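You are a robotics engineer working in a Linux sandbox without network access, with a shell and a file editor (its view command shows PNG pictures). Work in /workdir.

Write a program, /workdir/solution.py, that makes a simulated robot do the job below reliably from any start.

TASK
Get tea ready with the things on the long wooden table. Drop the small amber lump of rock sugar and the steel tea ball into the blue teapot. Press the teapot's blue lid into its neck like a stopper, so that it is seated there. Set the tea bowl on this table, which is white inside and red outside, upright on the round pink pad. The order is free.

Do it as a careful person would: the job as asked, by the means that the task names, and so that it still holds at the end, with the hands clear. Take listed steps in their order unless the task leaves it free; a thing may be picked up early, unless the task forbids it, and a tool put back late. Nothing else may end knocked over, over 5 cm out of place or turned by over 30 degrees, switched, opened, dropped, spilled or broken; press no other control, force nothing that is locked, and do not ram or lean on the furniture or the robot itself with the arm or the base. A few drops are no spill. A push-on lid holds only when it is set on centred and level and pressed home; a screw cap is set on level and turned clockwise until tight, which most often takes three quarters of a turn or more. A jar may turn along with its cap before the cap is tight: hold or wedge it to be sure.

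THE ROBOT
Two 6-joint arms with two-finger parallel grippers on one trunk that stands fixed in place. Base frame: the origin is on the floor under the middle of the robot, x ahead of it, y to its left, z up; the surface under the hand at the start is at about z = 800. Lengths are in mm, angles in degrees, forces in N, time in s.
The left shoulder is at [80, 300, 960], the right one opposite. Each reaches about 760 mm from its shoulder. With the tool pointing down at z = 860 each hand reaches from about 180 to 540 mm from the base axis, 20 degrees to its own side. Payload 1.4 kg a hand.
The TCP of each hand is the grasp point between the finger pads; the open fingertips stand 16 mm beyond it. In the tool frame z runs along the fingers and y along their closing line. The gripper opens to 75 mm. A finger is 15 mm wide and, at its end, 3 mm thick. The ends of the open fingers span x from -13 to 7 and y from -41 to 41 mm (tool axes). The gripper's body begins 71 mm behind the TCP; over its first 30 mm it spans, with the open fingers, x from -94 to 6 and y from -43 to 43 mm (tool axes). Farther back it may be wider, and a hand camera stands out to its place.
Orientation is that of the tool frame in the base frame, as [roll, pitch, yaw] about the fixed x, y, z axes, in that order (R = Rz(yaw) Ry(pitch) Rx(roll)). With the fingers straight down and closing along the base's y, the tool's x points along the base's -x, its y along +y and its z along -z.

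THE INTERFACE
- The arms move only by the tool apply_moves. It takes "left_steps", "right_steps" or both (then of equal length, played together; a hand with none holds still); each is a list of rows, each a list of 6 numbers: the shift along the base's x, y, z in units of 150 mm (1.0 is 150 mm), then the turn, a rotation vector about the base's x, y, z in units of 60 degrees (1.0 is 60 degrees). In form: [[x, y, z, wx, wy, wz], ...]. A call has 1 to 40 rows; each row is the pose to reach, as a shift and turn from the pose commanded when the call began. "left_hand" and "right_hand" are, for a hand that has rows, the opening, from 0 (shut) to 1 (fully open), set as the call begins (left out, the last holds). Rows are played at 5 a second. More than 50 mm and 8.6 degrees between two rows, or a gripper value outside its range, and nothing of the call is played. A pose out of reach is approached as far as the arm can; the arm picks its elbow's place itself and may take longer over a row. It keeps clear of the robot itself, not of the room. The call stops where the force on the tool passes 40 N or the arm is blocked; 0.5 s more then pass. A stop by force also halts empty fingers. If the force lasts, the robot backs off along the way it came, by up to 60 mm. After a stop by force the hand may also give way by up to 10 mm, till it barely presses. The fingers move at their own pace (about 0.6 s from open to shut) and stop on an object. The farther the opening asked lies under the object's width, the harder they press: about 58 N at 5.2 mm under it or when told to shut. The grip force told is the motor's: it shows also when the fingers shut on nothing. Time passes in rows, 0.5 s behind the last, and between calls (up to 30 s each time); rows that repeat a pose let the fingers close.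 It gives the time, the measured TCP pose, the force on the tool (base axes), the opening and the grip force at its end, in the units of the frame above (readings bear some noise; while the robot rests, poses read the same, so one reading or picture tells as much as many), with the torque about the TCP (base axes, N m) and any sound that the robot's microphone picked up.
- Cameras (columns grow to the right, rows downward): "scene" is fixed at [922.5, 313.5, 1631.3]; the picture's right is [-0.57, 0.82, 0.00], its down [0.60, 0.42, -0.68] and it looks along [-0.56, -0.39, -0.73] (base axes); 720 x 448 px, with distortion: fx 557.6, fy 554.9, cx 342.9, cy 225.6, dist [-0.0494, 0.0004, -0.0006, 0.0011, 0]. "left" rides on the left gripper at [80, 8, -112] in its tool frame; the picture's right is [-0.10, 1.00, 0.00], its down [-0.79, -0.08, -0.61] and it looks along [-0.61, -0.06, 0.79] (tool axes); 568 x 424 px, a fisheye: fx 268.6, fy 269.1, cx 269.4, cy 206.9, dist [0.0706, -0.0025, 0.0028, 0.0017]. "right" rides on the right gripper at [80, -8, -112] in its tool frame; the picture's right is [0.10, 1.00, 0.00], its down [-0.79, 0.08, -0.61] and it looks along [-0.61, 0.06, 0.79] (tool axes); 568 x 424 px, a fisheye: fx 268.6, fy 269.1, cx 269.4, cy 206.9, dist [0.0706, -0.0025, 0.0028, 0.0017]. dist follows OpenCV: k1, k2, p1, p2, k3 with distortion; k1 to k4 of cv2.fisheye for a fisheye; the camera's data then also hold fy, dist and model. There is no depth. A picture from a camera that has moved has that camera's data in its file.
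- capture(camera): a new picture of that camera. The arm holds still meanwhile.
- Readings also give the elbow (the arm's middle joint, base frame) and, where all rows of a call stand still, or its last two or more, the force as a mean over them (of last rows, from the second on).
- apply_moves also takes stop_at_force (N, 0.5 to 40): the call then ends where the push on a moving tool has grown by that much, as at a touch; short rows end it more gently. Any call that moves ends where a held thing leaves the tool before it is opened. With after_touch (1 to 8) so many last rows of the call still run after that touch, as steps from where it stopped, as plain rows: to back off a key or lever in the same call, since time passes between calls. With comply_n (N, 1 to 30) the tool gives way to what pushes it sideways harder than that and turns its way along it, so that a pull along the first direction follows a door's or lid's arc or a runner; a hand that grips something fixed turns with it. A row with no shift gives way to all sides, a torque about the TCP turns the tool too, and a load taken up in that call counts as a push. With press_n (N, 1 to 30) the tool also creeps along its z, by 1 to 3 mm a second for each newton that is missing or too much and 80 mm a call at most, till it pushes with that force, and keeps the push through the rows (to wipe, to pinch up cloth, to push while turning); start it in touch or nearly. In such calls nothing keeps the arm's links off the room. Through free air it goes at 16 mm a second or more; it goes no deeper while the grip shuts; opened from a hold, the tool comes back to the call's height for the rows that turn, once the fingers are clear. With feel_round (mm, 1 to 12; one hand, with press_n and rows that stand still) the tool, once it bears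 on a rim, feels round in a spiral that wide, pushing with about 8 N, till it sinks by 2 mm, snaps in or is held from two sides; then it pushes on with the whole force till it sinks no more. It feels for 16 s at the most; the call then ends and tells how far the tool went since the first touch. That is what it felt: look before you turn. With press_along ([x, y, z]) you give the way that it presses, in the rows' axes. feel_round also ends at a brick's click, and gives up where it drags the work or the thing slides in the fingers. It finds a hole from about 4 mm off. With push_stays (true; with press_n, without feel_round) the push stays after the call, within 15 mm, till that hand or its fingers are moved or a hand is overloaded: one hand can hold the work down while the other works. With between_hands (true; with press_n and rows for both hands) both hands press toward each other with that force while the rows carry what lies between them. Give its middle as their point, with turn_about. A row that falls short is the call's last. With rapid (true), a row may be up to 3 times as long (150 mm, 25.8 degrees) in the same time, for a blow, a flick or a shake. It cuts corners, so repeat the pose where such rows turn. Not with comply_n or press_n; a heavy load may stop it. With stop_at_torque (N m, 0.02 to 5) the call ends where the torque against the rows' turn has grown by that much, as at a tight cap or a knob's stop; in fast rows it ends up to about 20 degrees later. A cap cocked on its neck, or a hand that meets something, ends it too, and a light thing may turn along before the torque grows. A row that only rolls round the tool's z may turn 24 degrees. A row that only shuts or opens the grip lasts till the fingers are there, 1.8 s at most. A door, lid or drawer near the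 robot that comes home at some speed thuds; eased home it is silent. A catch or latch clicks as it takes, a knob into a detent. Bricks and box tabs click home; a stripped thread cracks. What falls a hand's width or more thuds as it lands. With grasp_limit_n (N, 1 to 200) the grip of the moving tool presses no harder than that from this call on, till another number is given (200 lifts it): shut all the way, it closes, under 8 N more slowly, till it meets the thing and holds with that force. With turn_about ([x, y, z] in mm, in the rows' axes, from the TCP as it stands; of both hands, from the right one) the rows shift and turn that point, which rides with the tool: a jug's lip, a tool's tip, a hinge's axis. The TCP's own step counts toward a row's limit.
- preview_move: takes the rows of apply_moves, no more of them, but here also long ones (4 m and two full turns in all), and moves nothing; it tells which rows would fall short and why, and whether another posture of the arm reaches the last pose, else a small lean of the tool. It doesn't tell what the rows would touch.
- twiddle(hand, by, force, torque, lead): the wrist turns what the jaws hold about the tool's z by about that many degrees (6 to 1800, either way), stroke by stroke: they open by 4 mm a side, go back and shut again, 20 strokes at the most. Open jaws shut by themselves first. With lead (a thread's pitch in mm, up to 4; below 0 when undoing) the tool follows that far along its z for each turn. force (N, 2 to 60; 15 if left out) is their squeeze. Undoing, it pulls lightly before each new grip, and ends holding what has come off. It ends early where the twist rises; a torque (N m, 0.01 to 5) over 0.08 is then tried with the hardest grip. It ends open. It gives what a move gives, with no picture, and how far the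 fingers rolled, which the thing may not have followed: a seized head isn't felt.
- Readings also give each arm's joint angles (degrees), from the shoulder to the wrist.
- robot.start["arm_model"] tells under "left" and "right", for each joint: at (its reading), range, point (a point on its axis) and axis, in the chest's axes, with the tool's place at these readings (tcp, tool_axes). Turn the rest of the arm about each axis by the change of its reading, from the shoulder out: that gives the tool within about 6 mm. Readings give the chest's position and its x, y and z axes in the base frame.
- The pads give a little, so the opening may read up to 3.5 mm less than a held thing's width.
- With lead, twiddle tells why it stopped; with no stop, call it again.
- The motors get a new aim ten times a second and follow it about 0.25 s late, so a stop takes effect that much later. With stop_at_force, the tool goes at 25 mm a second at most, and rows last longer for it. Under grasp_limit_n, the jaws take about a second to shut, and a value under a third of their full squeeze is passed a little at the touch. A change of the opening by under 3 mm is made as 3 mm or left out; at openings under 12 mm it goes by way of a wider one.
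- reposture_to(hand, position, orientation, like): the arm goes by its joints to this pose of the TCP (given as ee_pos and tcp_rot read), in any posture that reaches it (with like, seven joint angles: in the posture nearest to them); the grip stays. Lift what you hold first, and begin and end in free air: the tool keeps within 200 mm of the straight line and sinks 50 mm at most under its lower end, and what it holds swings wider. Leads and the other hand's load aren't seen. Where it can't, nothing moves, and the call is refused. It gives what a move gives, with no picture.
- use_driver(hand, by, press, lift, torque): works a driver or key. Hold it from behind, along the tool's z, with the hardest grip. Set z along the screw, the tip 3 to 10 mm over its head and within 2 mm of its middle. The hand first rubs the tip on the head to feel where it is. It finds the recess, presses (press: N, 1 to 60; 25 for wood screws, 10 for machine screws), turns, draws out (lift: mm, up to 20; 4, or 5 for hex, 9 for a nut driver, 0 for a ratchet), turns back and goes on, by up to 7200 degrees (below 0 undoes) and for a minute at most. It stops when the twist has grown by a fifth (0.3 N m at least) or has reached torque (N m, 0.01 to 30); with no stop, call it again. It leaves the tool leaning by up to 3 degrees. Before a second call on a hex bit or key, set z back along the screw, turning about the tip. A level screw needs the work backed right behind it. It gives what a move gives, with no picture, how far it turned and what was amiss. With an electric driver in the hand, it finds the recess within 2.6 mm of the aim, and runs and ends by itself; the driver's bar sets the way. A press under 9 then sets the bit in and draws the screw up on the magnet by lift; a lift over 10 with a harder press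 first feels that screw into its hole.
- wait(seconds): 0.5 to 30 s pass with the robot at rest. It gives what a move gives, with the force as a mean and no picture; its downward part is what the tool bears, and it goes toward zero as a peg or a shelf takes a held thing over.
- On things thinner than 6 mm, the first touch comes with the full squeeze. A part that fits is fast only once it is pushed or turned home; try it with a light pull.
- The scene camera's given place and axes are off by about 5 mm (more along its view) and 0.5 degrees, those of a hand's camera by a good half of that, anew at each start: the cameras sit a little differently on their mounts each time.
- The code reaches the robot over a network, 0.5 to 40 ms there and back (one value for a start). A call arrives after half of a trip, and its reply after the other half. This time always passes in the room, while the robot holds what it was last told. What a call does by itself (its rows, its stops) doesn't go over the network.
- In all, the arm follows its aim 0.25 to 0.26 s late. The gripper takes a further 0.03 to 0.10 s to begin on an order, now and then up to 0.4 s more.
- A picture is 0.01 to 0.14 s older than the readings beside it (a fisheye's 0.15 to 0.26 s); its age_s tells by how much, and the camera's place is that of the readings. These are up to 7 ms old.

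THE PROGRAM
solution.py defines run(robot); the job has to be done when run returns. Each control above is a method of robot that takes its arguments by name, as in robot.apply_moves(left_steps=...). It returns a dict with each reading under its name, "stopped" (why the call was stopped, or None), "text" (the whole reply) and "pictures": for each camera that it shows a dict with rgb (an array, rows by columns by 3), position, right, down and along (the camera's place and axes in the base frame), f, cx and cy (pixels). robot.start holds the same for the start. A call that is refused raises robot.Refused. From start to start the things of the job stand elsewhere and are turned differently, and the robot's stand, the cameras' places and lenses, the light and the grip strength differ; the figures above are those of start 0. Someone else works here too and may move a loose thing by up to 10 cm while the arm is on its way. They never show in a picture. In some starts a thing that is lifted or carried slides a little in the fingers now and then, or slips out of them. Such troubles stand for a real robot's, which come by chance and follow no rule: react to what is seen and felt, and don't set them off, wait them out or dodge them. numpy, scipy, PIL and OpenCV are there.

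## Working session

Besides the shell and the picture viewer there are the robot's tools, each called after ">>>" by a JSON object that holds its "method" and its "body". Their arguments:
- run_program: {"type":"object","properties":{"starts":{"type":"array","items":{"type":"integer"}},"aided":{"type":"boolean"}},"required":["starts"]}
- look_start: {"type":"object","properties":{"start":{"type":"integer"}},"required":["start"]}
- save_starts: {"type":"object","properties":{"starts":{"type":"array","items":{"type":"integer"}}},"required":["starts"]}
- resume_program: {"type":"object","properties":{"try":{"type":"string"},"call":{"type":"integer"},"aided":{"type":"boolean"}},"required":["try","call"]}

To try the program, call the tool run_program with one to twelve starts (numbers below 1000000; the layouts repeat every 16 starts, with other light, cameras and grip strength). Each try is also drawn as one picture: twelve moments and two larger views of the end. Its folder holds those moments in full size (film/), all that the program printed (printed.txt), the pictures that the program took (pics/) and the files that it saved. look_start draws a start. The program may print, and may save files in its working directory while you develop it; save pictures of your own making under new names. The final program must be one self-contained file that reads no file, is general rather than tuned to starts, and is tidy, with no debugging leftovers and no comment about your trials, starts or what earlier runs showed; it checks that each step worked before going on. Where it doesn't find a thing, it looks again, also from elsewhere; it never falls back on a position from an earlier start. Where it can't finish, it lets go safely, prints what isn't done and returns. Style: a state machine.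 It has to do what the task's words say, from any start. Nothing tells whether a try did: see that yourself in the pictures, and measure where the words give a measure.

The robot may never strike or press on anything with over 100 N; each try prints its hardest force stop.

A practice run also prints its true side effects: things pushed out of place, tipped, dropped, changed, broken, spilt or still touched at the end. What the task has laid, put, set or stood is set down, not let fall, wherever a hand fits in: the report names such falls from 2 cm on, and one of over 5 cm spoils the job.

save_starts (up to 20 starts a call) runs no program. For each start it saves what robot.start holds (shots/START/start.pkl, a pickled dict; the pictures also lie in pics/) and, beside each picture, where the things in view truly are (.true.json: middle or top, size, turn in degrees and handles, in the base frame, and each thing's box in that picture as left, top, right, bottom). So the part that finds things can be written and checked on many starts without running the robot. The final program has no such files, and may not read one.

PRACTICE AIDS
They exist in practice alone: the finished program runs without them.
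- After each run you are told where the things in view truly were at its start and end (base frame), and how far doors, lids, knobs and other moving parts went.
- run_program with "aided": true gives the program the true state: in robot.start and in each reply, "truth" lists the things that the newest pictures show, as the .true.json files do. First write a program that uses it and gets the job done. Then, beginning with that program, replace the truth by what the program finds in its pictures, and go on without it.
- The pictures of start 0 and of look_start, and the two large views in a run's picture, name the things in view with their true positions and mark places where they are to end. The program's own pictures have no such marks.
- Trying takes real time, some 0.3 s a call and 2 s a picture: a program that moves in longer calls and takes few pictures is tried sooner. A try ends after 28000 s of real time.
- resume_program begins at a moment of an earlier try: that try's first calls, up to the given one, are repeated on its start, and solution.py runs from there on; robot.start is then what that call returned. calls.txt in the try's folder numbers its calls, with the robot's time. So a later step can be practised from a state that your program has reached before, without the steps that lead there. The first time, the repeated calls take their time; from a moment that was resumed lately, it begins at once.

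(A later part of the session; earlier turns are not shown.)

```bash
cd /workdir && cat src/a_geom.py src/b_view.py src/c_atlas.py
```

```text
"""Get tea ready: sugar and tea ball into the teapot, lid pressed home, bowl onto the pad.

The arms' readings are off by degrees, so each hand picture is matched to the wood grain of the
table, which gives the hand's true pose.  Things are found by their outlines, poses are chosen for
reach and clearance, and a state machine does and checks one step after the other.
Lengths are in mm, angles in degrees, forces in N.
"""
import itertools
from collections import Counter
from dataclasses import dataclass

import cv2
import numpy as np
from scipy.spatial.transform import Rotation

TABLE = 800.0
SIDES = ("left", "right")
UP = np.array([0.0, 0.0, 1.0])
DOWN = np.diag([-1.0, 1.0, -1.0])
FULL_GAP = 75.0


class Setback(Exception):
    """A step did not go as planned; the state machine looks again and tries anew."""


# ---------------------------------------------------------------------------------------------
# Geometry
# ---------------------------------------------------------------------------------------------

def turn(vector):
    """Rotation matrices for rotation vectors."""
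    return Rotation.from_rotvec(np.array(vector, float), degrees=True).as_matrix()


def turn_of(matrix):
    """Rotation vectors for rotation matrices."""
    return Rotation.from_matrix(matrix).as_rotvec(degrees=True)


def about(axis, angles):
    """Rotation matrices about the x (0), y (1) or z (2) axis."""
    return turn(np.multiply.outer(angles, np.eye(3)[axis]))


def length(v):
    return np.linalg.norm(v, axis=-1)


def apart(a, b):
    """The distance between places, seen from above."""
    return length((a - b)[..., :2])


def unit(v):
    return v / (length(v)[..., None] + 1e-12)


def angle_between(a, b):
    return np.degrees(np.arccos(np.clip(np.sum(unit(a) * unit(b), -1), -1, 1)))


def ramp(x, low, high):
    return np.clip((x - low) / (high - low), 0, 1)


def circle(count):
    """Unit vectors round the z axis."""
    a = np.arange(count) * 2 * np.pi / count
    return np.stack([np.cos(a), np.sin(a), 0 * a], -1)


def box(xs, ys, zs):
    return np.array(list(itertools.product(xs, ys, zs)), float)


def filled(corners):
    """The corners of a convex body, and points on the lines between them."""
    between = [a + t * (b - a) for a, b in itertools.combinations(corners, 2) for t in (.25, .5, .75)]
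    return np.unique(np.round(np.vstack([corners, between]), 1), axis=0)


@dataclass
class Pose:
    """A position and an orientation, or a stack of them."""
    p: np.ndarray
    R: np.ndarray

    def __matmul__(self, other):
        return Pose(self.p + (self.R @ other.p[..., None])[..., 0], self.R @ other.R)

    def __getitem__(self, index):
        return Pose(self.p[index], self.R[index])

    def inverse(self):
        return Pose(-self.R.T @ self.p, self.R.T)

    def place(self, points):
        """Points of this frame in the outer frame."""
        points = np.asarray(points, float)
        if points.ndim == 1:
            return self.p + self.R @ points
        return self.p[..., None, :] + points @ np.swapaxes(self.R, -1, -2)

    def shifted(self, shift):
        return Pose(self.p + shift, self.R)

    def backed(self, distance):
        """The pose drawn back along its own z."""
        return self.shifted(-distance * self.R[..., 2])

    def levelled(self):
        return Pose(self.p, turn(np.degrees(np.cross(self.R[:, 2], UP))) @ self.R)

    def moved(self, step):
        """The pose after a shift (step[:3]) and a turn about its own point (step[3:])."""
        return Pose(self.p + step[:3], turn(step[3:]) @ self.R)

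    def step_to(self, other):
        return np.r_[other.p - self.p, turn_of(other.R @ self.R.T)]


def facing(azimuth, lean, roll=0.0):
    """The tool's orientation with the fingers leaning from straight down toward an azimuth."""
    return about(2, azimuth) @ about(1, -lean) @ about(2, roll) @ DOWN


def hand_parts(gap):
    """Convex parts of a gripper in the tool frame: two fingers, body, wrist, camera, its stalk."""
    half = gap / 2
    finger = np.array([[6.5, half, 16], [0, half, 16], [6.5, half + 3, 16], [0, half + 3, 16],
                       [6.5, half, -60], [-62, half, -60], [6.5, half + 25, -60], [-62, half + 25, -60]])
    wide = max(half + 25, 45)
    return [filled(part) for part in (
        finger, finger * [1, -1, 1], box((-94, 7), (-wide, wide), (-58, -101)),
        np.vstack([box((-78, -10), (-34, 34), (-101,)), box((-125, -5), (-60, 60), (-140, -265))]),
        box((64, 100), (-26, 26), (-100, -140)),
        np.vstack([box((-15,), (-12, 12), (-115, -160)), box((75,), (-18, 18), (-115, -150))]))]


# ---------------------------------------------------------------------------------------------
# Kinematics
# ---------------------------------------------------------------------------------------------

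class Chain:
    """One arm's joints: azimuth, shoulder, elbow bend, wrist pitch, wrist yaw and roll."""

    LOW = np.array([-140.0, -80.0, 0.0, -74.0, -88.0, -118.0])
    HIGH = np.array([140.0, 118.0, 161.0, 101.5, 88.0, 118.0])
    MASSES = (1.4, 1.0, 0.8, 0.7)

    def __init__(self, start, side):
        model = start["arm_model"][side]
        points = np.array(model["point"]) + start["chest position"]
        tcp = np.array(model["tcp"]) + start["chest position"]
        tool = np.array(model["tool_axes"])
        root, shoulder, _, elbow, pitch, yaw, roll = points
        wrist = roll + tool[2] * ((yaw - roll) @ tool[2])
        self.root = np.array([root[0], root[1], shoulder[2]])
        self.offset = length((shoulder - root)[:2])
        self.links = (length(elbow - shoulder), length(pitch - elbow), length(wrist - pitch))
        self.tcp = tool @ (tcp - wrist)

    def skeleton(self, q):
        """The tool's pose, and a point on each joint's axis, and those axes."""
        swing = about(2, q[0])
        frames = [swing @ about(1, a) for a in np.cumsum(q[1:4])]
        points = [self.root, self.root + swing[:, 0] * self.offset]
        for frame, link in zip(frames, self.links):
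            points.append(points[-1] + frame[:, 2] * link)
        R = frames[2] @ about(0, q[4]) @ about(2, q[5])
        axes = [UP] + [swing[:, 1]] * 3 + [frames[2][:, 0], R[:, 2]]
        return Pose(points[-1] + R @ self.tcp, R), np.array(points + points[-1:]), np.array(axes)

    def forward(self, q):
        return self.skeleton(q)[0]

    def inverse(self, pose, least_bend=None):
        """Joint angles for a pose or a stack of poses.

        Out of reach the elbow's bend comes out below 0, or with least_bend the tool falls short.
        """
        wrist = pose.p - pose.R @ self.tcp - self.root
        azimuth = np.degrees(np.arctan2(wrist[..., 1], wrist[..., 0]))
        local = about(2, -azimuth) @ pose.R
        z = local[..., 2]
        pitch = np.degrees(np.arctan2(z[..., 0], z[..., 2])) % 360
        yaw = -np.degrees(np.arcsin(np.clip(z[..., 1], -1, 1)))
        rest = about(0, -yaw) @ about(1, -pitch) @ local
        roll = np.degrees(np.arctan2(rest[..., 1, 0], rest[..., 0, 0]))
        upper, fore, last = self.links
        out = length(wrist[..., :2]) - self.offset - last * np.sin(np.radians(pitch))
        high = wrist[..., 2] - last * np.cos(np.radians(pitch))
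        cosine = (out ** 2 + high ** 2 - upper ** 2 - fore ** 2) / (2 * upper * fore)
        if least_bend:
            cosine = np.minimum(cosine, np.cos(np.radians(least_bend)))
        bend = np.arccos(np.clip(cosine, -1, 1))
        shoulder = np.degrees(np.arctan2(out, high)
                              - np.arctan2(fore * np.sin(bend), upper + fore * np.cos(bend)))
        bend = np.degrees(bend) - 100 * np.maximum(cosine - 1, 0)
        return np.stack([azimuth, shoulder, bend, pitch - shoulder - bend, yaw, roll], -1)

    def confined(self, q):
        return np.clip(q, self.LOW + 1, self.HIGH - 1)

    def slack(self, q):
        """How far the joints are from their ends; a straight elbow counts as such an end."""
        room = np.minimum(q - self.LOW, self.HIGH - q)
        room[..., 2] = np.minimum((q[..., 2] - 8) / 2.5, self.HIGH[2] - q[..., 2])
        return room.min(-1)

    def weight_torques(self, q):
        """About what the arm's own weight puts on each joint, in N m."""
        tool, points, axes = self.skeleton(q)
        centres = (points[1:3].mean(0), points[2:4].mean(0), points[4], tool.place([-35, 0, -90]))
        torques = np.zeros(6)
        for last, mass, centre in zip((1, 2, 4, 5), self.MASSES, centres):
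            lever = np.cross(centre - points[:last + 1], -UP)
            torques[:last + 1] += 9.81e-3 * mass * np.sum(lever * axes[:last + 1], -1)
        return torques


# ---------------------------------------------------------------------------------------------
# Pictures
# ---------------------------------------------------------------------------------------------

def sample(image, uv):
    """The image's values at pixel positions; 0 outside it."""
    flat = np.asarray(uv, np.float32).reshape(-1, 2)
    count = len(flat)
    padded = np.resize(flat, (count // 1024 + 1, 1024, 2)) if count else np.zeros((1, 1, 2), np.float32)
    return cv2.remap(image, padded, None, cv2.INTER_LINEAR).ravel()[:count].reshape(uv.shape[:-1])


class View:
    """A picture, its camera, and which of its pixels the robot leaves clear."""

    def __init__(self, picture):
        self.rgb = np.asarray(picture["rgb"], np.float32)
        axes = np.array([picture["right"], picture["down"], picture["along"]], float).T
        self.given = Pose(np.array(picture["position"], float), turn(turn_of(axes)))
        self.pose = self.given
        self.focal = np.array([picture["f"], picture.get("fy", picture["f"])])
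        self.centre = np.array([picture["cx"], picture["cy"]])
        self.dist = np.array(picture.get("dist", np.zeros(5)), float)
        self.fisheye = picture.get("model") == "fisheye"
        self.clear = np.zeros(self.rgb.shape[:2], np.float32)
        self.clear[2:-2, 2:-2] = 1
        if self.fisheye:
            rows, columns = np.indices(self.clear.shape)
            self.clear[np.hypot(columns - self.centre[0], rows - self.centre[1]) > 1.13 * self.focal[0]] = 0
        self.maps = {}

    def project(self, points, pose=None):
        pose = pose or self.pose
        x, y, z = np.moveaxis((points - pose.p) @ pose.R, -1, 0)
        k = self.dist
        if self.fisheye:
            r = np.hypot(x, y) + 1e-9
            angle = np.minimum(np.arctan2(r, z), 1.45)
            s = angle * angle
            gain = angle * (1 + s * (k[0] + s * (k[1] + s * (k[2] + s * k[3])))) / r
            u, v = x * gain, y * gain
        else:
            z = np.maximum(z, 0.6 * np.hypot(x, y) + 1e-6)
            x, y = x / z, y / z
            s = x * x + y * y
            gain = 1 + s * (k[0] + s * (k[1] + s * k[4]))
            u = x * gain + 2 * k[2] * x * y + k[3] * (s + 2 * x * x)
            v = y * gain + 2 * k[3] * x * y + k[2] * (s + 2 * y * y)
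        return np.stack([u, v], -1) * self.focal + self.centre

    def pixel_size(self, points):
        """The width of a pixel at these points."""
        return length(points - self.pose.p) / self.focal[0]

    def without(self, bodies, clear=None, border=3):
        """The clear pixels, less those that show any of these convex bodies."""
        clear = (self.clear if clear is None else clear).copy()
        for points in bodies:
            if ((points - self.pose.p) @ self.pose.R[:, 2]).max() > 0:
                hull = cv2.convexHull(np.round(self.project(points)).astype(np.int32))
                cv2.fillConvexPoly(clear, hull, 0)
                cv2.polylines(clear, [hull], True, 0, 2 * border + 1)
        return clear

    def logs(self):
        """Logarithms of red over green, blue over green, and of the brightness."""
        if "logs" not in self.maps:
            r, g, b = np.moveaxis(np.log(cv2.GaussianBlur(self.rgb, (0, 0), 1.1) + 4), -1, 0)
            self.maps["logs"] = (r - g, b - g, (r + g + b) / 3)
        return self.maps["logs"]

    def likeness(self, colour):
        """How much each pixel looks like the colour; a step of 1 is a full edge."""
        if colour not in self.maps:
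            red, blue, light = self.logs()
            self.maps[colour] = np.float32({
                "blue": lambda: ramp(blue - red, -0.03, 0.3),
                "pink": lambda: ramp(red, 0.38, 0.55) * ramp(blue, -0.2, -0.05),
                "amber": lambda: ramp(-blue, 0.3, 0.55) * ramp(red, 0.08, 0.2) * ramp(-red, -0.75, -0.6),
                "white": lambda: np.maximum(light - np.abs(red) - np.abs(blue), 3.9) / 0.8,
                "steel": lambda: ramp(-red - 0.6 * blue, -0.13, 0.08),
                "finger": lambda: -(red - blue) / 0.25 - light / 0.8,
            }[colour]())
        return self.maps[colour]

    def contrast(self, colour):
        """A linear mix of the channels that falls by about 1 from the colour to the table."""
        if (colour,) not in self.maps:
            mix = {"blue": (-1 / 60, 0, 1 / 60), "pink": (1 / 80, -1 / 80, 0), "white": (0, 0, 1 / 80),
                   "unblue": (1 / 60, 0, -1 / 60), "amber": (1 / 90, 1 / 90, -1 / 45)}.get(colour)
            self.maps[colour,] = (self.likeness(colour) if mix is None else
                                  cv2.GaussianBlur(self.rgb @ np.float32(mix), (0, 0), 0.7))
        return self.maps[colour,]


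def outward(uv):
    """Outward normals of closed outlines whose points run against the clock, seen from the camera."""
    tangent = unit(np.roll(uv, -1, -2) - np.roll(uv, 1, -2))
    return np.stack([-tangent[..., 1], tangent[..., 0]], -1)


def find_edges(image, clear, uv, normals, reach):
    """For each point, the offset along its normal to where the image falls most, and that fall."""
    offsets = np.arange(-reach - 1.5, reach + 1.51, 0.5)
    line = uv[:, None] + normals[:, None] * offsets[:, None]
    profile, free = sample(image, line), sample(clear, line) > 0.99
    fall = (profile[:, :-4] - profile[:, 4:]) * (free[:, :-4] & free[:, 4:])
    offsets = offsets[2:-2]
    best = np.argmax((fall * (1 - 0.4 * (offsets / (reach + 1)) ** 2))[:, 1:-1], 1) + 1
    rows = np.arange(len(uv))
    before, peak, after = fall[rows, best - 1], fall[rows, best], fall[rows, best + 1]
    fine = np.clip(0.25 * (before - after) / np.minimum(before - 2 * peak + after, -1e-6), -0.5, 0.5)
    return offsets[best] + fine, peak * (peak >= np.maximum(before, after))


def fit_edges(predict, spread, reaches, tolerance=1.5, weakest=0.1):
    """Fit a model's parameters, which start at 0 with this spread, to edges in pictures.

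    predict(x) lists (image, clear, points, normals, usable) for each outline.  Returns the
    parameters, the share of the usable points that lie on an edge, and how many were usable.
    """
    spread = np.array(spread, float)
    x = np.zeros(len(spread))
    for reach in reaches:
        outlines = predict(x)
        uv, normals = (np.vstack([o[i] for o in outlines]) for i in (2, 3))
        usable = np.concatenate([o[4] & (sample(o[1], o[2]) > 0.99) for o in outlines])
        offset, fall = np.hstack([find_edges(*o[:4], reach) for o in outlines])
        slopes = np.stack([np.sum((np.vstack([o[2] for o in predict(x + d)]) - uv) * normals, -1)
                           for d in 0.02 * np.diag(spread)], -1) / 0.02
        trust = usable * ramp(fall, weakest / 2, weakest * 2) / 0.8 ** 2
        step = np.zeros(len(x))
        for scale in np.geomspace(reach, max(0.5, reach / 6), 6):
            weight = trust / (1 + ((offset - slopes @ step) / scale) ** 2)
            step = np.linalg.solve((slopes.T * weight) @ slopes + np.eye(len(x)),
                                   (slopes.T * weight) @ offset - x / spread)
        x = x + step * spread
    on_edge = usable & (fall > weakest) & (np.abs(offset - slopes @ step) < tolerance)
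    return x, on_edge.sum() / max(usable.sum(), 1), int(usable.sum())


# ---------------------------------------------------------------------------------------------
# The hands' true poses, from the table's grain
# ---------------------------------------------------------------------------------------------

FINGER_OUTLINE = np.array([[-42.5, -0.2, -38.0], [-14.0, -0.2, 0.0], [1.0, -0.2, 15.5], [4.8, -0.2, 16.0],
                           [4.8, 3.0, 16.0], [6.0, 4.9, -5.0], [6.0, 18.7, -42.0]])


def fit_mount(views, mount, gap):
    """The camera's pose in the tool frame, from the outlines of the open fingers."""
    ends = FINGER_OUTLINE + [0, gap / 2, 0]
    line = np.vstack([np.linspace(a, b, int(length(b - a) / 2) + 1, endpoint=False)
                      for a, b in zip(ends, ends[1:])])
    usable = np.r_[False, np.ones(len(line) - 2, bool), False]

    def predict(x):
        outlines = [views[0].project(points, mount.moved(x)) for points in (line[::-1], line * [1, -1, 1])]
        return [(view.contrast("finger"), np.ones_like(view.clear), uv, outward(uv), usable)
                for view in views for uv in outlines]

    x, share, _ = fit_edges(predict, [2.0] * 3 + [0.2] * 3, (14, 8, 4, 3), weakest=0.2)
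    return mount.moved(x) if share > 0.3 else mount


class Linkage:
    """How an arm's true joints differ from the read ones: by offsets and by sag under weight."""

    SPREAD = np.array([1.0, 1.0, 1.0, 2.5, 2.5, 2.5, 0.06, 0.1, 0.4, 0.4, 1.0, 1.0, 2.0])

    def __init__(self, chain, mount):
        self.chain, self.mount = chain, mount
        self.errors = np.zeros(len(self.SPREAD))
        self.anchor = None

    def bend(self, q):
        return self.errors[:6] + np.r_[0, self.errors[6:10] * self.chain.weight_torques(q)[1:5], 0]

    def modelled(self, q):
        return self.chain.forward(q + self.bend(q)).shifted(self.errors[10:])

    def slopes(self, q):
        """How the camera's pose changes with the errors."""
        tool, points, axes = self.chain.skeleton(q + self.bend(q))
        joints = np.vstack([np.radians(np.cross(axes, tool.place(self.mount.p) - points)).T, axes.T])
        return np.hstack([joints, (joints * self.chain.weight_torques(q))[:, 1:5], np.eye(6)[:, :3]])

    def rest(self, q):
        """What the last picture showed beyond the model; it fades with the distance from there."""
        if self.anchor is None:
            return np.zeros(6)
        return self.anchor[1] * np.exp(-np.sum((q - self.anchor[0]) ** 2) / 40.0 ** 2)

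    def true_pose(self, q):
        return self.modelled(q).moved(self.rest(q))

    def rough_joints(self, poses):
        """About the joint readings for each of a stack of poses."""
        q = self.chain.inverse(poses)
        return q - self.bend(q[np.argmax(self.chain.slack(q))])

    def joints(self, pose):
        """The joint readings at which the tool truly has this pose, or is as near to it as it gets."""
        q = self.chain.inverse(pose, 12)
        for _ in range(2):
            q = self.chain.inverse(pose.moved(-self.rest(q)).shifted(-self.errors[10:]), 12) - self.bend(q)
        return self.chain.confined(q)


def table_slopes(eye, points):
    """How the places that a camera sees on the table change with its pose."""
    ray = points - eye
    motions = np.concatenate([np.broadcast_to(np.eye(3), (len(ray), 3, 3)),
                              np.radians(np.cross(np.eye(3), ray[:, None]))], 1)
    return np.swapaxes(motions[..., :2] - motions[..., 2:] * (ray[:, :2] / ray[:, 2:])[:, None], 1, 2)


class Grain:
    """The wood grain in a view, laid out on the table's plane."""

    CORNER, CELL, SHAPE = np.array([190.0, -720.0]), 1.5, (512, 960)

    def __init__(self, view):
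        self.view, self.pose = view, view.pose
        points = self.points(np.moveaxis(np.indices(np.array(self.SHAPE) // 4), 0, -1) * 4 + 1.5)
        uv = view.project(points)
        blur = view.pixel_size(points) * length(points - view.pose.p) / max(view.pose.p[2] - TABLE, 1)
        red, blue, light = view.logs()
        usable = (sample(view.clear, uv) > 0.99) & (blur < 6)
        woody = usable & (np.abs(sample(red, uv) - 0.24) < 0.16) & (np.abs(sample(blue, uv) + 0.2) < 0.25)
        usual = [np.median(sample(m, uv[woody])) if woody.any() else 9 for m in (red, blue, light)]
        wood = np.uint8((np.abs(red - usual[0]) < 0.17) & (np.abs(blue - usual[1]) < 0.25)
                        & (np.abs(light - usual[2] + 0.1) < 0.8))
        wood = cv2.erode(cv2.morphologyEx(wood, cv2.MORPH_CLOSE, np.ones((3, 3))), np.ones((7, 7)))
        uv = cv2.resize(np.float32(uv), self.SHAPE[::-1])
        mask = np.float32(cv2.remap(wood * view.clear, uv, None, cv2.INTER_NEAREST)
                          * cv2.resize(np.float32(usable), self.SHAPE[::-1]) > 0.99)

        def smooth(image, cells):
            return (cv2.GaussianBlur(image * mask, (0, 0), cells)
                    / (cv2.GaussianBlur(mask, (0, 0), cells) + 1e-4))

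        shade = cv2.remap(light, uv, None, cv2.INTER_LINEAR)
        detail = smooth(shade, 0.7) - smooth(shade, 6)
        self.texture = np.float16(mask * detail / np.sqrt(smooth(detail ** 2, 8) + 1e-4))
        self.mask = mask > 0

    def points(self, cells):
        return np.concatenate([self.CORNER + cells * self.CELL, np.full_like(cells[..., :1], TABLE)], -1)

    def now(self, points):
        """Where these points of the layout lie by the view's present pose."""
        pose = self.view.pose
        ray = (points - self.pose.p) @ self.pose.R @ pose.R.T
        return pose.p + ray * (TABLE - pose.p[2]) / np.minimum(ray[:, 2:], -1)

    def compare(self, other, shrink, half, reach):
        """Places on the table, and how well the grain there fits the other's for each small shift."""
        mine, theirs, both = (cv2.resize(np.float32(a), None, fx=1 / shrink, fy=1 / shrink,
                                         interpolation=cv2.INTER_AREA)
                              for a in (self.texture, other.texture, self.mask & other.mask))
        shared = cv2.blur(both, (2 * half + 1,) * 2)
        edge = half + reach
        cells = [(i, j) for i in range(edge, mine.shape[0] - edge, half)
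                 for j in range(edge, mine.shape[1] - edge, half) if shared[i, j] > 0.65]
        fits = [cv2.matchTemplate(theirs[i - edge:i + edge + 1, j - edge:j + edge + 1],
                                  mine[i - half:i + half + 1, j - half:j + half + 1], cv2.TM_CCORR_NORMED)
                for i, j in cells]
        return (self.points((np.reshape(cells, (-1, 2)) + 0.5) * shrink - 0.5),
                np.reshape(fits, (-1, 2 * reach + 1, 2 * reach + 1)))

    def matches(self, other):
        """Pairs of places that show the same grain, and the uncertainty of each along x and y."""
        reach, found = 4, []
        for point, fit in zip(*self.compare(other, 1, 13, reach)):
            i, j = np.unravel_index(fit.argmax(), fit.shape)
            if fit[i, j] > 0.5 and 0 < min(i, j) and max(i, j) < 2 * reach:
                before, after = fit[[i - 1, i], [j, j - 1]], fit[[i + 1, i], [j, j + 1]]
                sharpness = 2 * fit[i, j] - before - after + 1e-4
                shift = (np.array([i, j]) - reach + 0.5 * (after - before) / sharpness) * self.CELL
                doubt = self.CELL * np.sqrt((1.02 - fit[i, j]) / sharpness / 8) + 0.4
                found.append(np.r_[point, point[:2] + shift, TABLE, doubt])
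        return np.split(np.reshape(found, (-1, 8)), (3, 6), 1)


class Atlas:
    """A running estimate of all the cameras' poses and of both arms' errors."""

    SCENE_SPREAD = np.array([4.0] * 3 + [0.4] * 3)
    MODEL_SPREAD = np.array([1.3] * 3 + [0.3] * 3)

    def __init__(self, scene, linkages):
        self.scene, self.linkages = scene, linkages
        self.grains = [Grain(scene)]
        self.first = len(Linkage.SPREAD) * len(linkages)
        self.information = np.diag(np.r_[np.tile(Linkage.SPREAD, len(linkages)), self.SCENE_SPREAD] ** -2)
        self.random = np.random.default_rng(0)

    def columns(self, index):
        return self.first + 6 * index + np.arange(6)

    def shift(self, step):
        for linkage, part in zip(self.linkages, np.split(step[:self.first], len(self.linkages))):
            linkage.errors = linkage.errors + part
        for grain, part in zip(self.grains, step[self.first:].reshape(-1, 6)):
            grain.view.pose = grain.view.pose.moved(part)

    def equations(self, linkage, q, pairs, scale):
        """Normal equations for the newest view, and how many of its matches agree with them."""
        view, own = self.grains[-1].view, self.columns(len(self.grains) - 1)
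        size = len(Linkage.SPREAD)
        miss = (linkage.modelled(q) @ linkage.mount).step_to(view.pose)
        terms = [(np.r_[own, self.linkages.index(linkage) * size + np.arange(size)],
                  np.hstack([np.eye(6), -linkage.slopes(q)]), miss, self.MODEL_SPREAD ** -2)]
        agreeing = 0
        for index, mine, theirs, doubt in pairs:
            other = self.grains[index]
            a, b = self.grains[-1].now(mine), other.now(theirs)
            miss = (a - b)[:, :2]
            off = length(miss / doubt)
            slopes = np.concatenate([table_slopes(view.pose.p, b), -table_slopes(other.view.pose.p, b)], -1)
            weight = 0.3 / doubt ** 2 / (1 + (off[:, None] / scale) ** 2)
            terms.append((np.r_[own, self.columns(index)], slopes.reshape(-1, 12), miss.ravel(), weight.ravel()))
            agreeing += np.sum(off < 1.5)
        matrix, pull = np.zeros_like(self.information), np.zeros(len(self.information))
        for columns, slopes, miss, weight in terms:
            matrix[np.ix_(columns, columns)] += (slopes.T * weight) @ slopes
            pull[columns] -= (slopes.T * weight) @ miss
        return matrix, pull, agreeing

    def neighbours(self):
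        """The scene's grain and the earlier ones that share most of the newest."""
        newest = self.grains[-1].mask[::8, ::8]
        shared = [np.sum(newest & grain.mask[::8, ::8]) for grain in self.grains[1:-1]]
        return [0] + [i + 1 for i in np.argsort(shared)[::-1][:3] if shared[i] > 20]

    def rough_step(self, covariance):
        """The change of the newest view's pose, within its uncertainty, at which its grain fits best."""
        grain, reach, cell = self.grains[-1], 15, 2 * Grain.CELL
        places, fits = (np.concatenate(part) for part in zip(
            *(grain.compare(self.grains[i], 2, 10, reach) for i in self.neighbours())))
        if len(places) < 4:
            return np.zeros(6)
        sheet = np.float32(np.pad(np.maximum(fits, 0) ** 2, ((0, 0), (1, 1), (1, 1)))).reshape(-1, 2 * reach + 3)
        slopes, prior = table_slopes(grain.pose.p, places) / cell, np.linalg.inv(covariance)
        mean, spread = np.zeros(6), 1.5 * covariance
        for count in (4000, 1500, 1000, 600, 600, 600):
            steps = self.random.multivariate_normal(mean, spread, count)
            cells = np.clip(np.einsum("kij,nj->nki", slopes, steps), -reach - 1, reach + 1) + reach + 1
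            cells[..., 0] += np.arange(len(places)) * (2 * reach + 3)
            score = sample(sheet, cells[..., ::-1]).sum(1) - 0.08 * np.sum(steps @ prior * steps, 1)
            best = steps[np.argsort(score)[-25:]]
            mean, spread = best[-8:].mean(0), 1.2 * np.cov(best.T) + 1e-4 * np.eye(6)
        return mean

    def settle(self, linkage, q, pairs, drift):
        """Solve with these matches; drift sums up how far the estimate has moved."""
        for scale in (4, 2, 1, 1):
            matrix, pull, agreeing = self.equations(linkage, q, pairs, scale)
            step = np.linalg.solve(self.information + matrix, pull - self.information @ drift)
            self.shift(step)
            drift += step
        return matrix, agreeing

    def add(self, view, linkage, q):
        """Give a hand camera's view its true pose.  Returns how many matches bear it out."""
        view.pose = linkage.modelled(q) @ linkage.mount
        self.information = np.pad(self.information, (0, 6))
        self.grains.append(Grain(view))
        matrix = self.equations(linkage, q, [], 1)[0]
        covariance = np.linalg.inv(self.information + matrix)[-6:, -6:]
        drift = np.zeros(len(self.information))
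        for _ in range(3):
            step = self.rough_step(covariance)
            view.pose = view.pose.moved(step)
            self.grains[-1] = Grain(view)
            if length(step[:3]) + 4 * length(step[3:]) < 6:
                break
        pairs = [(i, *self.grains[-1].matches(self.grains[i])) for i in self.neighbours()]
        matrix, agreeing = self.settle(linkage, q, pairs, drift)
        if agreeing < max(8, 0.4 * sum(len(pair[1]) for pair in pairs)):
            matrix, agreeing = self.settle(linkage, q, [], drift)
        self.information += matrix
        self.grains[-1] = Grain(view)
        linkage.anchor = (q, linkage.modelled(q).step_to(view.pose @ linkage.mount.inverse()))
        return agreeing
```

```bash
cd /workdir && cat src/d_things.py src/e_arm.py
```

```text
# ---------------------------------------------------------------------------------------------
# The things and their outlines
# ---------------------------------------------------------------------------------------------

@dataclass(frozen=True)
class Outline:
    """The edge of an ellipsoid on a thing's axis, with a colour inside it.  A flat one is a circle.

    A circle painted on a cone shows only where the cone, whose normal rises by slope, faces the eye.
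    """
    colour: str
    radii: tuple
    height: float
    slope: float = 90.0

    def points(self, pose, eye, count, grow=0.0):
        centre = pose.place([0, 0, self.height])[..., None, :]
        local = (eye - centre) @ pose.R / self.radii
        toward, far = unit(local), np.maximum(length(local), 1.01)[..., None]
        second = unit(np.cross(toward, [1, 0, 0]))
        ring = circle(count)[:, :1] * np.cross(second, toward) + circle(count)[:, 1:2] * second
        size = np.sqrt(1 - far ** -2) * (1 + grow / self.radii[0])
        return centre + ((toward / far + size * ring) * self.radii) @ pose.R.T

    def shown(self, pose, eye, points):
        slope = np.radians(self.slope)
        normals = (circle(points.shape[-2]) * np.cos(slope) + UP * np.sin(slope)) @ pose.R.T
        return (self.slope == 90) | (np.sum(normals * unit(eye - points), -1) > 0.2)


@dataclass(frozen=True)
class Silhouette(Outline):
    """The edge of a convex, turned body whose rings are given as (radius, height)."""
    rings: tuple = ()

    def points(self, pose, eye, count, grow=0.0):
        centre = pose.place([0, 0, self.height])[..., None, :]
        local = (eye - centre) @ pose.R
        toward, second = unit(local), unit(np.cross(local, [1, 0, 0]))
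        ways = circle(count)[:, :1] * np.cross(second, toward) + circle(count)[:, 1:2] * second
        extremes = np.array([unit(ways * [1, 1, 0]) * r + UP * (z - self.height) for r, z in self.rings])
        extent = np.max(np.sum(extremes * ways, -1) / (1 - np.sum(extremes * toward, -1) / length(local)), 0)
        radii = np.min(extent[..., None, :] / np.maximum(circle(count) @ circle(count).T, 0.01), -1)
        return centre + (ways * (radii[..., None] + grow)) @ pose.R.T


@dataclass(eq=False)
class Thing:
    """A thing of the job.  Its profile lists (radius, height); its pose is that of its foot."""
    name: str
    outlines: tuple
    profile: tuple
    least_score: float
    width: float = 0.0
    squeeze: float = 0.0
    pose: Pose = None

    def hull(self, pose=None):
        return (pose or self.pose).place(np.vstack([circle(16) * r + UP * z for r, z in self.profile]))

    def tubes(self):
        """Upright tubes that enclose it: x, y, inner and outer radius, top."""
        x, y, z = self.pose.p
        return [(x, y, -1, radius, z + height) for radius, height in self.profile[1:]]

    def search(self, views, grounded, centre, reach):
        """Places within reach of centre where the first outline shows: (place, score, each view's score).

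        views lists (view, clear pixels); later ones count more, as the thing may have been moved.
        """
        outline = self.outlines[0]
        margin = min(0.15 * outline.radii[0] + 4.5, 15)
        step = 0.7 * margin
        grid = box(*(np.arange(-int(r / step), int(r / step) + 1) * step for r in reach), [0])
        places = Pose(grounded(centre + grid), np.eye(3))
        found, seen = np.zeros((2, len(views), len(grid)))
        for i, (view, clear) in enumerate(views):
            inner, outer = (view.project(outline.points(places, view.pose.p, 12, grow)) for grow in (-margin, margin))
            free = (sample(clear, inner) > 0.99) & (sample(clear, outer) > 0.99)
            image = view.likeness(outline.colour)
            weight = 1.4 ** (i + 1 - len(views)) * ramp(margin / view.pixel_size(places.p), 1.2, 3.5)
            fall = np.clip(sample(image, inner) - sample(image, outer), -0.3, 1)
            found[i], seen[i] = weight * np.mean(free * fall, -1), weight * np.mean(free, -1)
        score = found.sum(0) / (seen.sum(0) + 0.2)
        peaks, least = [], max(self.least_score, 0.6 * score.max())
        while len(peaks) < 4 and score.max() >= least:
            best = score.argmax()
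            peaks.append((places.p[best], score[best], found[:, best] / (seen[:, best] + 0.05)))
            score[length(grid - grid[best]) < 2.5 * margin] = -1
        return peaks

    def fit(self, views, pose, spread, slack):
        """The pose near this one that fits the views, the share of the outlines seen there, and their length."""
        def predict(x):
            parts = []
            for (view, clear), outline in itertools.product(views, self.outlines):
                points = outline.points(pose.moved(x), view.pose.p, 60)
                uv = view.project(points)
                parts.append((view.contrast(outline.colour), clear, uv, outward(uv),
                              outline.shown(pose.moved(x), view.pose.p, points)))
            return parts

        pixel = min(view.pixel_size(pose.p) for view, _ in views)
        reaches = np.round(np.geomspace(max(slack / pixel, 3), max(1.5 / pixel, 2), 5))
        x, share, count = fit_edges(predict, np.maximum(spread, 1e-3), reaches, max(1.2 / pixel, 1.5))
        return pose.moved(x), share, count / 60

    def is_near(self, place):
        return self.pose is not None and apart(place, self.pose.p) < 12

    def refine(self, views, place, spread):
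        """Like fit, for the thing standing upright near this place."""
        return self.fit(views, Pose(place, np.eye(3)), [spread, spread, 1, 0, 0, 0], spread + 4)


class Pad(Thing):
    RADIUS, TOP = 160.0, 15.0


class Lump(Thing):
    """A longish thing; the x axis of its pose runs along it."""

    def refine(self, views, place, spread):
        fits = [self.fit(views, Pose(place, about(2, yaw)), [6, 6, 1, 0, 0, 30], 6) for yaw in (0, 45, 90, 135)]
        return max(fits, key=lambda fit: fit[1])


class Teapot(Thing):
    """The teapot; the x axis of its pose runs through spout and handle."""

    MOUTH, RIM, SEAT = 34.0, 116.0, 104.0

    @property
    def seat(self):
        """Where the foot of the seated lid is."""
        return self.pose.p + self.SEAT * UP

    def tubes(self):
        wings = self.pose.place(box((-108, -92, -76, 76, 92, 108), [0], [self.RIM]))
        return ([(x, y, self.MOUTH, radius + 4, top) for x, y, _, radius, top in super().tubes()]
                + [(x, y, -1, 17, top) for x, y, top in wings])

    def refine(self, views, place, spread):
        pose, *quality = super().refine(views, place, spread)
        if self.is_near(pose.p):
            return Pose(pose.p, self.pose.R), *quality
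        turns = Pose(pose.p, about(2, np.arange(0, 180, 4)))
        probes = turns.place(box((-110, -100, -90, -80, 80, 90, 100, 110), [0], (50, 65, 80, 95)))
        blue = 0
        for view, clear in views:
            beside = view.without([self.hull(pose)], clear) * view.likeness("blue")
            blue = blue + sample(beside, view.project(probes)).sum(-1)
        return Pose(pose.p, turns.R[np.argmax(blue)]), *quality

    def is_covered(self, view):
        """Whether its mouth looks blue in the view, as under the lid."""
        uv = view.project(self.pose.place(np.vstack([circle(12) * r + self.RIM * UP for r in (10, 17, 24)])))
        clear = sample(view.clear, uv) > 0.99
        return clear.sum() > 6 and sample(view.likeness("blue"), uv[clear]).mean() > 0.45


def tea_things():
    """The things, the large ones first."""
    belly = ((43, 1), (52, 12), (60, 25), (64.5, 40), (66, 55), (64.5, 70), (58, 85), (48, 100), (38.5, 116))
    ball = ((10.5, 0.5), (17.5, 13), (21.5, 20.5), (17.5, 29.5), (12, 35), (5, 38))
    return (Pad("pad", (Outline("pink", (160, 160, 3), 13),), ((167, 0), (167, 15)), 0.35),
            Teapot("teapot", (Silhouette("blue", (65, 65, 62), 56, rings=belly),
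                              Outline("blue", (47.8, 47.8, 0.1), 100, slope=30),
                              Outline("unblue", (34.6, 34.6, 0.1), 115.7, slope=89)),
                   ((48, 0), (67, 35), (67, 78), (54, 100), (40, 117)), 0.28),
            Thing("tea bowl", (Outline("white", (57, 57, 0.5), 52),), ((28, 0), (47, 25), (58, 53)), 0.45, 4, 35),
            Thing("lid", (Outline("blue", (41, 41, 3.5), 12.5),),
                  ((34, 0), (42, 9), (42, 17), (20, 25), (11, 54)), 0.45, 20, 60),
            Lump("sugar", (Outline("amber", (13.5, 9.2, 7.8), 8),), ((14, 0), (14, 16)), 0.3, 19, 7),
            Thing("tea ball", (Silhouette("steel", (21, 21, 19), 20, rings=ball),),
                  ((12, 0), (23, 20), (20, 36), (10, 64)), 0.32, 42, 20))


# ---------------------------------------------------------------------------------------------
# Moving an arm
# ---------------------------------------------------------------------------------------------

class Arm:
    """One arm, steered by its true pose and with the play of its joints taken up."""

    PLAY = np.array([0.24, 0.64, 0.3, 0.18, 0.22, 0.27])
    STIFFNESS = np.radians([80.0, 80.0, 80.0, 10.0, 10.0, 10.0])
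    ROW_UNITS = np.array([150.0] * 3 + [60.0] * 3)

    def __init__(self, robot, side):
        self.robot, self.side = robot, side
        self.mirror = np.array([1.0, 1.0 if side == "left" else -1.0, 1.0])
        self.chain = Chain(robot.start, side)
        self.load, self.held = None, None
        self.read(robot.start)
        self.aim = self.q
        camera = View(robot.start["pictures"][side]).given
        self.linkage = Linkage(self.chain, self.chain.forward(self.q).inverse() @ camera)

    def read(self, reply):
        self.reply = reply
        R = Rotation.from_euler("xyz", reply[f"{self.side}_tcp_rot"], degrees=True).as_matrix()
        self.q = self.chain.inverse(Pose(np.array(reply[f"{self.side}_ee_pos"]), R))
        self.gap = reply[f"{self.side}_finger_gap"]

    @property
    def pose(self):
        return self.linkage.true_pose(self.q)

    @property
    def holds(self):
        return self.load is not None and self.gap > max(self.load.width - 7, 1)

    def bodies(self):
        """Convex bodies round the arm's links and its hand."""
        joints = self.chain.skeleton(self.q)[1][:5]
        joints[0, 2] -= 50
        block = box(*[(-45, 45)] * 3)
        links = [filled(np.vstack([a + block, b + block])) for a, b in zip(joints, joints[1:])]
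        return links + [self.pose.place(part) for part in hand_parts(self.gap)]

    def play(self, aims, gap=None, **options):
        """One call, with a row for each of these commanded joint angles."""
        origin = self.chain.forward(self.aim)
        options[f"{self.side}_steps"] = [(origin.step_to(self.chain.forward(aim)) / self.ROW_UNITS).tolist()
                                         for aim in aims]
        if gap is not None:
            options[f"{self.side}_hand"] = float(np.clip(gap / FULL_GAP, 0, 1))
        self.read(self.robot.apply_moves(**options))
        if self.reply["stopped"] or "out of reach" in self.reply["text"]:
            self.aim = self.q
            raise Setback(f"the {self.side} arm has stopped: {self.reply['stopped'] or 'out of reach'}")
        self.aim = aims[-1]

    def lead(self, path, gap=None):
        """Move through these joint angles, aiming ahead by the joints' play.

        What the arm lags beyond that play is sag, and the next call makes up for it.
        """
        aims, lag = [], self.aim - self.q
        for last, q in zip([self.q, *path], path):
            lag = lag + (self.PLAY * np.sign(q - last) - lag) * (1 - np.exp(-np.abs(q - last) / 0.45))
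            aims.append(q + lag)
        self.play(aims, gap)
        sag = self.aim - self.q - np.clip(self.aim - self.q, -self.PLAY, self.PLAY)
        self.aim = self.aim - sag + 0.4 * np.clip(sag, -0.6, 0.6)

    def follow(self, path, stride, gap=None):
        """Move through these joint angles, easing in and out, by at most stride in a row."""
        poses = [self.chain.forward(q) for q in path]
        steps = np.array([a.step_to(b) for a, b in zip(poses, poses[1:])])
        way = np.r_[0, np.cumsum(np.maximum(length(steps[:, :3]), 6 * length(steps[:, 3:])) + 1e-6)]
        t = np.r_[np.linspace(0, 1, int(1.5 * way[-1] / stride) + 2)[1:], 1]
        rows = np.stack([np.interp(way[-1] * t * t * (3 - 2 * t), way, joint) for joint in np.transpose(path)], -1)
        for part in np.array_split(rows, len(rows) // 40 + 1):
            self.lead(part, gap)

    def line_to(self, goal):
        """Joint angles along the straight line to a pose."""
        begin = self.pose
        step = begin.step_to(goal)
        shares = np.linspace(0, 1, int(length(step) / 15) + 2)[1:]
        return np.array([self.q] + [self.linkage.joints(begin.moved(step * share)) for share in shares])

    def glide(self, goal, stride=14.0, gap=None):
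        self.follow(self.line_to(goal), stride, gap)

    def settle(self, goal, within=1.5):
        """Glide to a pose, and correct until the arm is there."""
        for _ in range(5):
            miss = self.pose.step_to(goal)
            if length(miss[:3]) < within and length(miss[3:]) < within:
                break
            self.glide(goal)

    def grip(self, gap, **options):
        self.play([self.aim] * (4 if gap else 9), gap, **options)

    def exert(self, force):
        """Push on what the tool touches with this force for a moment.  Returns the force felt."""
        tool, points, axes = self.chain.skeleton(self.q)
        torques = np.sum(axes * np.cross(tool.p - points, force), -1) / 1000
        rest, peak = self.aim, self.chain.confined(self.q + torques / self.STIFFNESS)
        self.play(list(np.linspace(rest, peak, 10)) + [peak])
        felt = np.array(self.reply[f"{self.side}_ft_force"])
        self.play(list(np.linspace(peak, rest, 9)[1:]) + [rest])
        return felt
```

```bash
cd /workdir && cat src/f_world.py src/g_plan.py
```

```text
# ---------------------------------------------------------------------------------------------
# What is known of the table
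# ---------------------------------------------------------------------------------------------

class World:
    """The arms, the cameras and the things."""

    MIDDLE, EXTENT = np.array([570.0, 0.0, TABLE]), (345.0, 580.0)

    def __init__(self, robot):
        self.robot = robot
        self.arms = [Arm(robot, side) for side in SIDES]
        self.things = tea_things()
        self.pad, self.pot, self.bowl, self.lid, self.sugar, self.ball = self.things
        self.atlas = None

    def capture(self, camera):
        return View(self.robot.capture(camera=camera)["pictures"][camera])

    def register(self, view, arm, q, gap):
        """Mask the gripper and its load in a hand camera's view, and find the view's true pose."""
        view.pose = arm.linkage.mount
        view.past_hand = view.without(hand_parts(gap)[:4])
        view.clear = view.without([arm.load.hull(arm.held)] if arm.load else [], view.past_hand, border=6)
        self.atlas.add(view, arm.linkage, q)
        return view

    def look(self, arm):
        return self.register(self.capture(arm.side), arm, arm.q, arm.gap)

    def overview(self):
        view = self.capture("scene")
        view.pose = self.atlas.scene.pose if self.atlas else view.given
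        view.clear = view.without([body for arm in self.arms for body in arm.bodies()])
        return view

    def calibrate(self, scene, shots):
        """Set up the atlas from an overview and from (view, arm, joint angles) with open fingers."""
        for arm in self.arms:
            views = [view for view, owner, _ in shots if owner is arm]
            arm.linkage.mount = fit_mount(views, arm.linkage.mount, FULL_GAP)
        self.atlas = Atlas(scene, [arm.linkage for arm in self.arms])
        return [self.register(view, arm, q, FULL_GAP) for view, arm, q in shots]

    def standing(self, but=()):
        return [thing for thing in self.things if thing.pose is not None and thing not in but]

    @property
    def lid_is_on(self):
        return self.lid.pose is not None and self.lid.pose.p[2] > TABLE + Teapot.SEAT / 2

    def masked(self, views, thing):
        """Each view with the pixels that neither the robot nor other things take up."""
        under = self.pot if thing is self.lid and self.lid_is_on else None
        hulls = [other.hull() for other in self.standing((self.pad, thing, under))]
        return [(view, view.without(hulls)) for view in views]

    def grounded(self, places, thing):
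        """The places, moved to the height at which the thing would stand there."""
        places = np.array(places, float)
        places[..., 2] = TABLE
        if self.pad.pose is not None and thing is not self.pad:
            places[..., 2] += Pad.TOP * (apart(places, self.pad.pose.p) < Pad.RADIUS)
        if thing is self.lid and self.lid_is_on:
            places[..., 2] += Teapot.SEAT * (apart(places, self.pot.pose.p) < Teapot.MOUTH)
        return places

    def locate(self, thing, views, reach=None):
        """Find a thing, within reach of where it was or anywhere on the table.  True if it was found."""
        views, options = self.masked(views, thing), []
        if thing.pose is not None:
            pose, share, extent = thing.refine(views, self.grounded(thing.pose.p, thing), 3)
            if share > 0.28 and extent > 0.2:
                options.append((1.5 * share ** 2 * extent, pose))
        area = (thing.pose.p, (reach, reach)) if reach else (self.MIDDLE, self.EXTENT)
        for place, score, each in thing.search(views, lambda places: self.grounded(places, thing), *area):
            pose, share, extent = thing.refine([view for view, own in zip(views, each) if own > 0.6 * score], place, 6)
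            if share > 0.33 and extent > 0.3 * len(thing.outlines):
                options.append((share ** 2 * extent, pose))
        if options:
            thing.pose = max(options, key=lambda option: option[0])[1]
            if thing is self.pot and self.lid_is_on:
                self.lid.pose = Pose(self.pot.seat, np.eye(3))
        return bool(options)

    def is_gone(self, thing, view):
        """Whether the view shows the thing's place well, and the thing does not stand there."""
        if view.pixel_size(thing.pose.p) > 0.25 * thing.outlines[0].radii[0]:
            return False
        pose, share, extent = thing.refine(self.masked([view], thing), self.grounded(thing.pose.p, thing), 3)
        return extent > 0.4 * len(thing.outlines) and (share < 0.33 or not thing.is_near(pose.p))

    def refresh(self, view, but=()):
        """Follow things that have been moved.  True if there were any."""
        moved = False
        for thing in self.standing((*but, self.lid) if self.lid_is_on else but):
            before = thing.pose
            if self.is_gone(thing, view) and self.locate(thing, [view], 130):
                moved |= not thing.is_near(before.p)
        return moved

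    def measure_load(self, arm, view):
        """Find how the load lies in the hand, where it may have slid or swung.  True if it shows there."""
        fits = []
        for swing in (0, 14, -14, 28, -28):
            guess = arm.pose @ Pose(np.zeros(3), about(1, swing)) @ arm.held
            fits.append(arm.load.fit([(view, view.past_hand)], guess, [3, 3, 3, 5, 5, 0], 8))
            if fits[-1][1] > 0.45:
                break
        pose, share, extent = max(fits, key=lambda fit: fit[1])
        if share < 0.35 or extent < 0.25:
            return False
        arm.held = arm.pose.inverse() @ pose
        return True

    def clearance(self, arm, poses, gap, but=(), held=None):
        """How far the hand, and its load, stay from table, robot and things at each of these poses."""
        parts = hand_parts(gap)
        points = poses.place(np.vstack(parts + ([held] if held is not None else [])))
        room = np.hypot(np.maximum(points[..., 0] - 150, 0), np.maximum(points[..., 2] - 910, 0)).min(-1)
        room = np.minimum(room, points[:, 2 * len(parts[0]):, 2].min(-1) - TABLE)
        for x, y, inner, outer, top in (tube for thing in self.standing(but) for tube in thing.tubes()):
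            radial = np.hypot(points[..., 0] - x, points[..., 1] - y)
            aside = np.maximum(np.maximum(radial - outer, inner - radial), 0)
            room = np.minimum(room, np.hypot(aside, np.maximum(points[..., 2] - top, 0)).min(-1))
        return room


# ---------------------------------------------------------------------------------------------
# Choosing poses and routes
# ---------------------------------------------------------------------------------------------

LEANS = (-16.0, -8.0, 0.0, 8.0, 16.0, 22.0, 28.0, 33.0, 38.0, 42.0, 45.0, 48.0)
BOWL_WALL = 28.0


def holding(point, at, lean, roll=0.0):
    """The tool's pose that has this point at the place 'at' of the tool frame."""
    R = facing(0.0, lean, roll)
    return Pose(np.array(point, float) - R @ np.array(at, float), R)


def grasps(world, thing):
    """Poses of the tool in a thing's frame for taking it, each with its cost."""
    if thing is world.bowl:
        return [(holding((-56, 0, 52), (-4, 0, -7), BOWL_WALL, roll), 0.0) for roll in (-90, 90)]
    if thing is world.lid:
        return [(holding((0, 0, 44), (-2.5, 0, 3), lean), (lean / 25) ** 2) for lean in LEANS]
    if thing is world.ball:
        return [(holding((0, 0, 21), (-2, 0, 2), lean), (lean / 22) ** 2) for lean in LEANS]
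    return [(holding((0, 0, 8), (2, 0, 11), lean), (lean / 25) ** 2) for lean in LEANS]


def best_turn(world, arm, foot, grasp, gap, but=(), held=None, rise=35.0, prefer=None):
    """Turn a grasp about the upright through foot for the best reach and clearance.

    The arm must also reach the pose drawn back for a look and raised by rise.  Returns (cost, pose).
    """
    poses = Pose(foot, about(2, np.arange(-180.0, 180.0, 5.0))) @ grasp
    q = arm.linkage.rough_joints(poses)
    slack = np.min([arm.chain.slack(q)] + [arm.chain.slack(arm.linkage.rough_joints(other))
                                           for other in (poses.backed(80), poses.shifted(rise * UP))], 0)
    fit = np.flatnonzero(slack > 2.5)
    if not len(fit):
        return np.inf, None
    poses, slack, q = poses[fit], slack[fit], q[fit]
    room = np.minimum(world.clearance(arm, poses, gap, but, held),
                      world.clearance(arm, poses.backed(40), gap, but) + 5)
    cost = ((6 / slack) ** 2 + (8 / np.maximum(room, 0.1)) ** 2 + (q[:, 4] / 40) ** 2 + (q[:, 5] / 110) ** 2
            + (prefer(poses) if prefer else 0))
    cost[room < 3.5] = np.inf
    return cost.min(), poses[cost.argmin()]


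def plan_drop(world, arm, thing, held):
    """The pose from which a held thing drops into the teapot by the shortest way.  Returns (cost, pose)."""
    centre = held.place([0, 0, thing.outlines[0].height])
    options = []
    for lean, height in itertools.product(np.arange(0.0, 81.0, 10.0), (-6, 6, 18, 30)):
        grasp = holding((0, 0, Teapot.RIM + height), centre, lean)
        cost, pose = best_turn(world, arm, world.pot.pose.p, grasp, thing.width + 2, (thing,), thing.hull(held))
        options.append((cost + (lean / 40) ** 2 + ((height + 6) / 14) ** 2, pose))
    return min(options, key=lambda option: option[0])


def lid_seat(world):
    return world.pot.pose.p + UP * (Teapot.RIM - 12)


def plan_seat(world, arm, held):
    """The pose at which the held lid sits in the teapot's neck.  Returns (cost, pose)."""
    return best_turn(world, arm, lid_seat(world), held.inverse(), 46, (world.lid,))


def plan_set_down(world, arm, held):
    """The pose at which the held bowl stands as near the pad's middle as can be.  Returns (cost, pose)."""
    middle = world.pad.pose.p + UP * Pad.TOP
    inward = unit((arm.chain.root - middle) * [1, 1, 0])
    options = []
    for short in range(0, 106, 15):
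        cost, pose = best_turn(world, arm, middle + short * inward, held.inverse(), 36, (world.bowl, world.pad))
        options.append((cost + (short / 25) ** 2, pose))
    return min(options, key=lambda option: option[0])


def plan_pick(world, thing, arms):
    """The arm and the pose for taking a thing so that it can also be brought to its place."""
    def across(poses):
        off = angle_between(poses.R[..., 1], thing.pose.R[:, 1]) % 180
        off = np.minimum(off, 180 - off)
        return np.minimum((off / 10) ** 2, 3 + ((90 - off) / 8) ** 2)

    options = []
    for arm in arms:
        drop = None
        for grasp, cost in grasps(world, thing):
            pick, pose = best_turn(world, arm, thing.pose.p, grasp, opening(thing), (thing,),
                                   prefer=across if thing is world.sugar else None)
            if pose is None:
                continue
            if thing is world.bowl:
                place = plan_set_down(world, arm, grasp.inverse())[0]
            elif thing is world.lid:
                place = plan_seat(world, arm, grasp.inverse())[0]
            else:
                place = drop = drop or plan_drop(world, arm, thing, grasp.inverse())[0]
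            options.append((cost + pick + place, arm, pose))
    cost, arm, pose = min(options, key=lambda option: option[0], default=(np.inf, None, None))
    if cost == np.inf:
        raise Setback(f"no hand can take the {thing.name} and bring it to its place")
    return arm, pose


def opening(thing):
    return min(thing.width + 28, FULL_GAP)


def route(world, arm, goal):
    """Joint angles that lead to a pose, with the arm raised at the shoulder as far as things demand."""
    end = arm.linkage.joints(goal)
    load = arm.load.hull(arm.held) if arm.load else None
    raised = np.array([0, -1, 0, 0, 0, 0])
    best = (-np.inf, None)
    for first, last in sorted(itertools.product((0, 4, 9, 15, 24), repeat=2), key=sum):
        corners = [arm.q, arm.q + first * raised, end + last * raised, end]
        path = np.vstack([np.linspace(a, b, int(np.abs(b - a).max() / 2) + 1, endpoint=False)
                          for a, b in zip(corners, corners[1:])] + [end])
        poses = [arm.linkage.true_pose(q) for q in path]
        poses = Pose(np.array([pose.p for pose in poses]), np.array([pose.R for pose in poses]))
        room = world.clearance(arm, poses, max(arm.gap, 1), (arm.load,), load)
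        needed = np.minimum(25, np.minimum(room[0] + 0.2 * length(poses.p - poses.p[0]),
                                           room[-1] + 0.2 * length(poses.p - poses.p[-1])) - 2)
        best = max(best, ((room - needed).min(), path), key=lambda option: option[0])
        if best[0] >= 0:
            break
    if best[0] < -12:
        raise Setback(f"no free way for the {arm.side} hand")
    return best[1]
```

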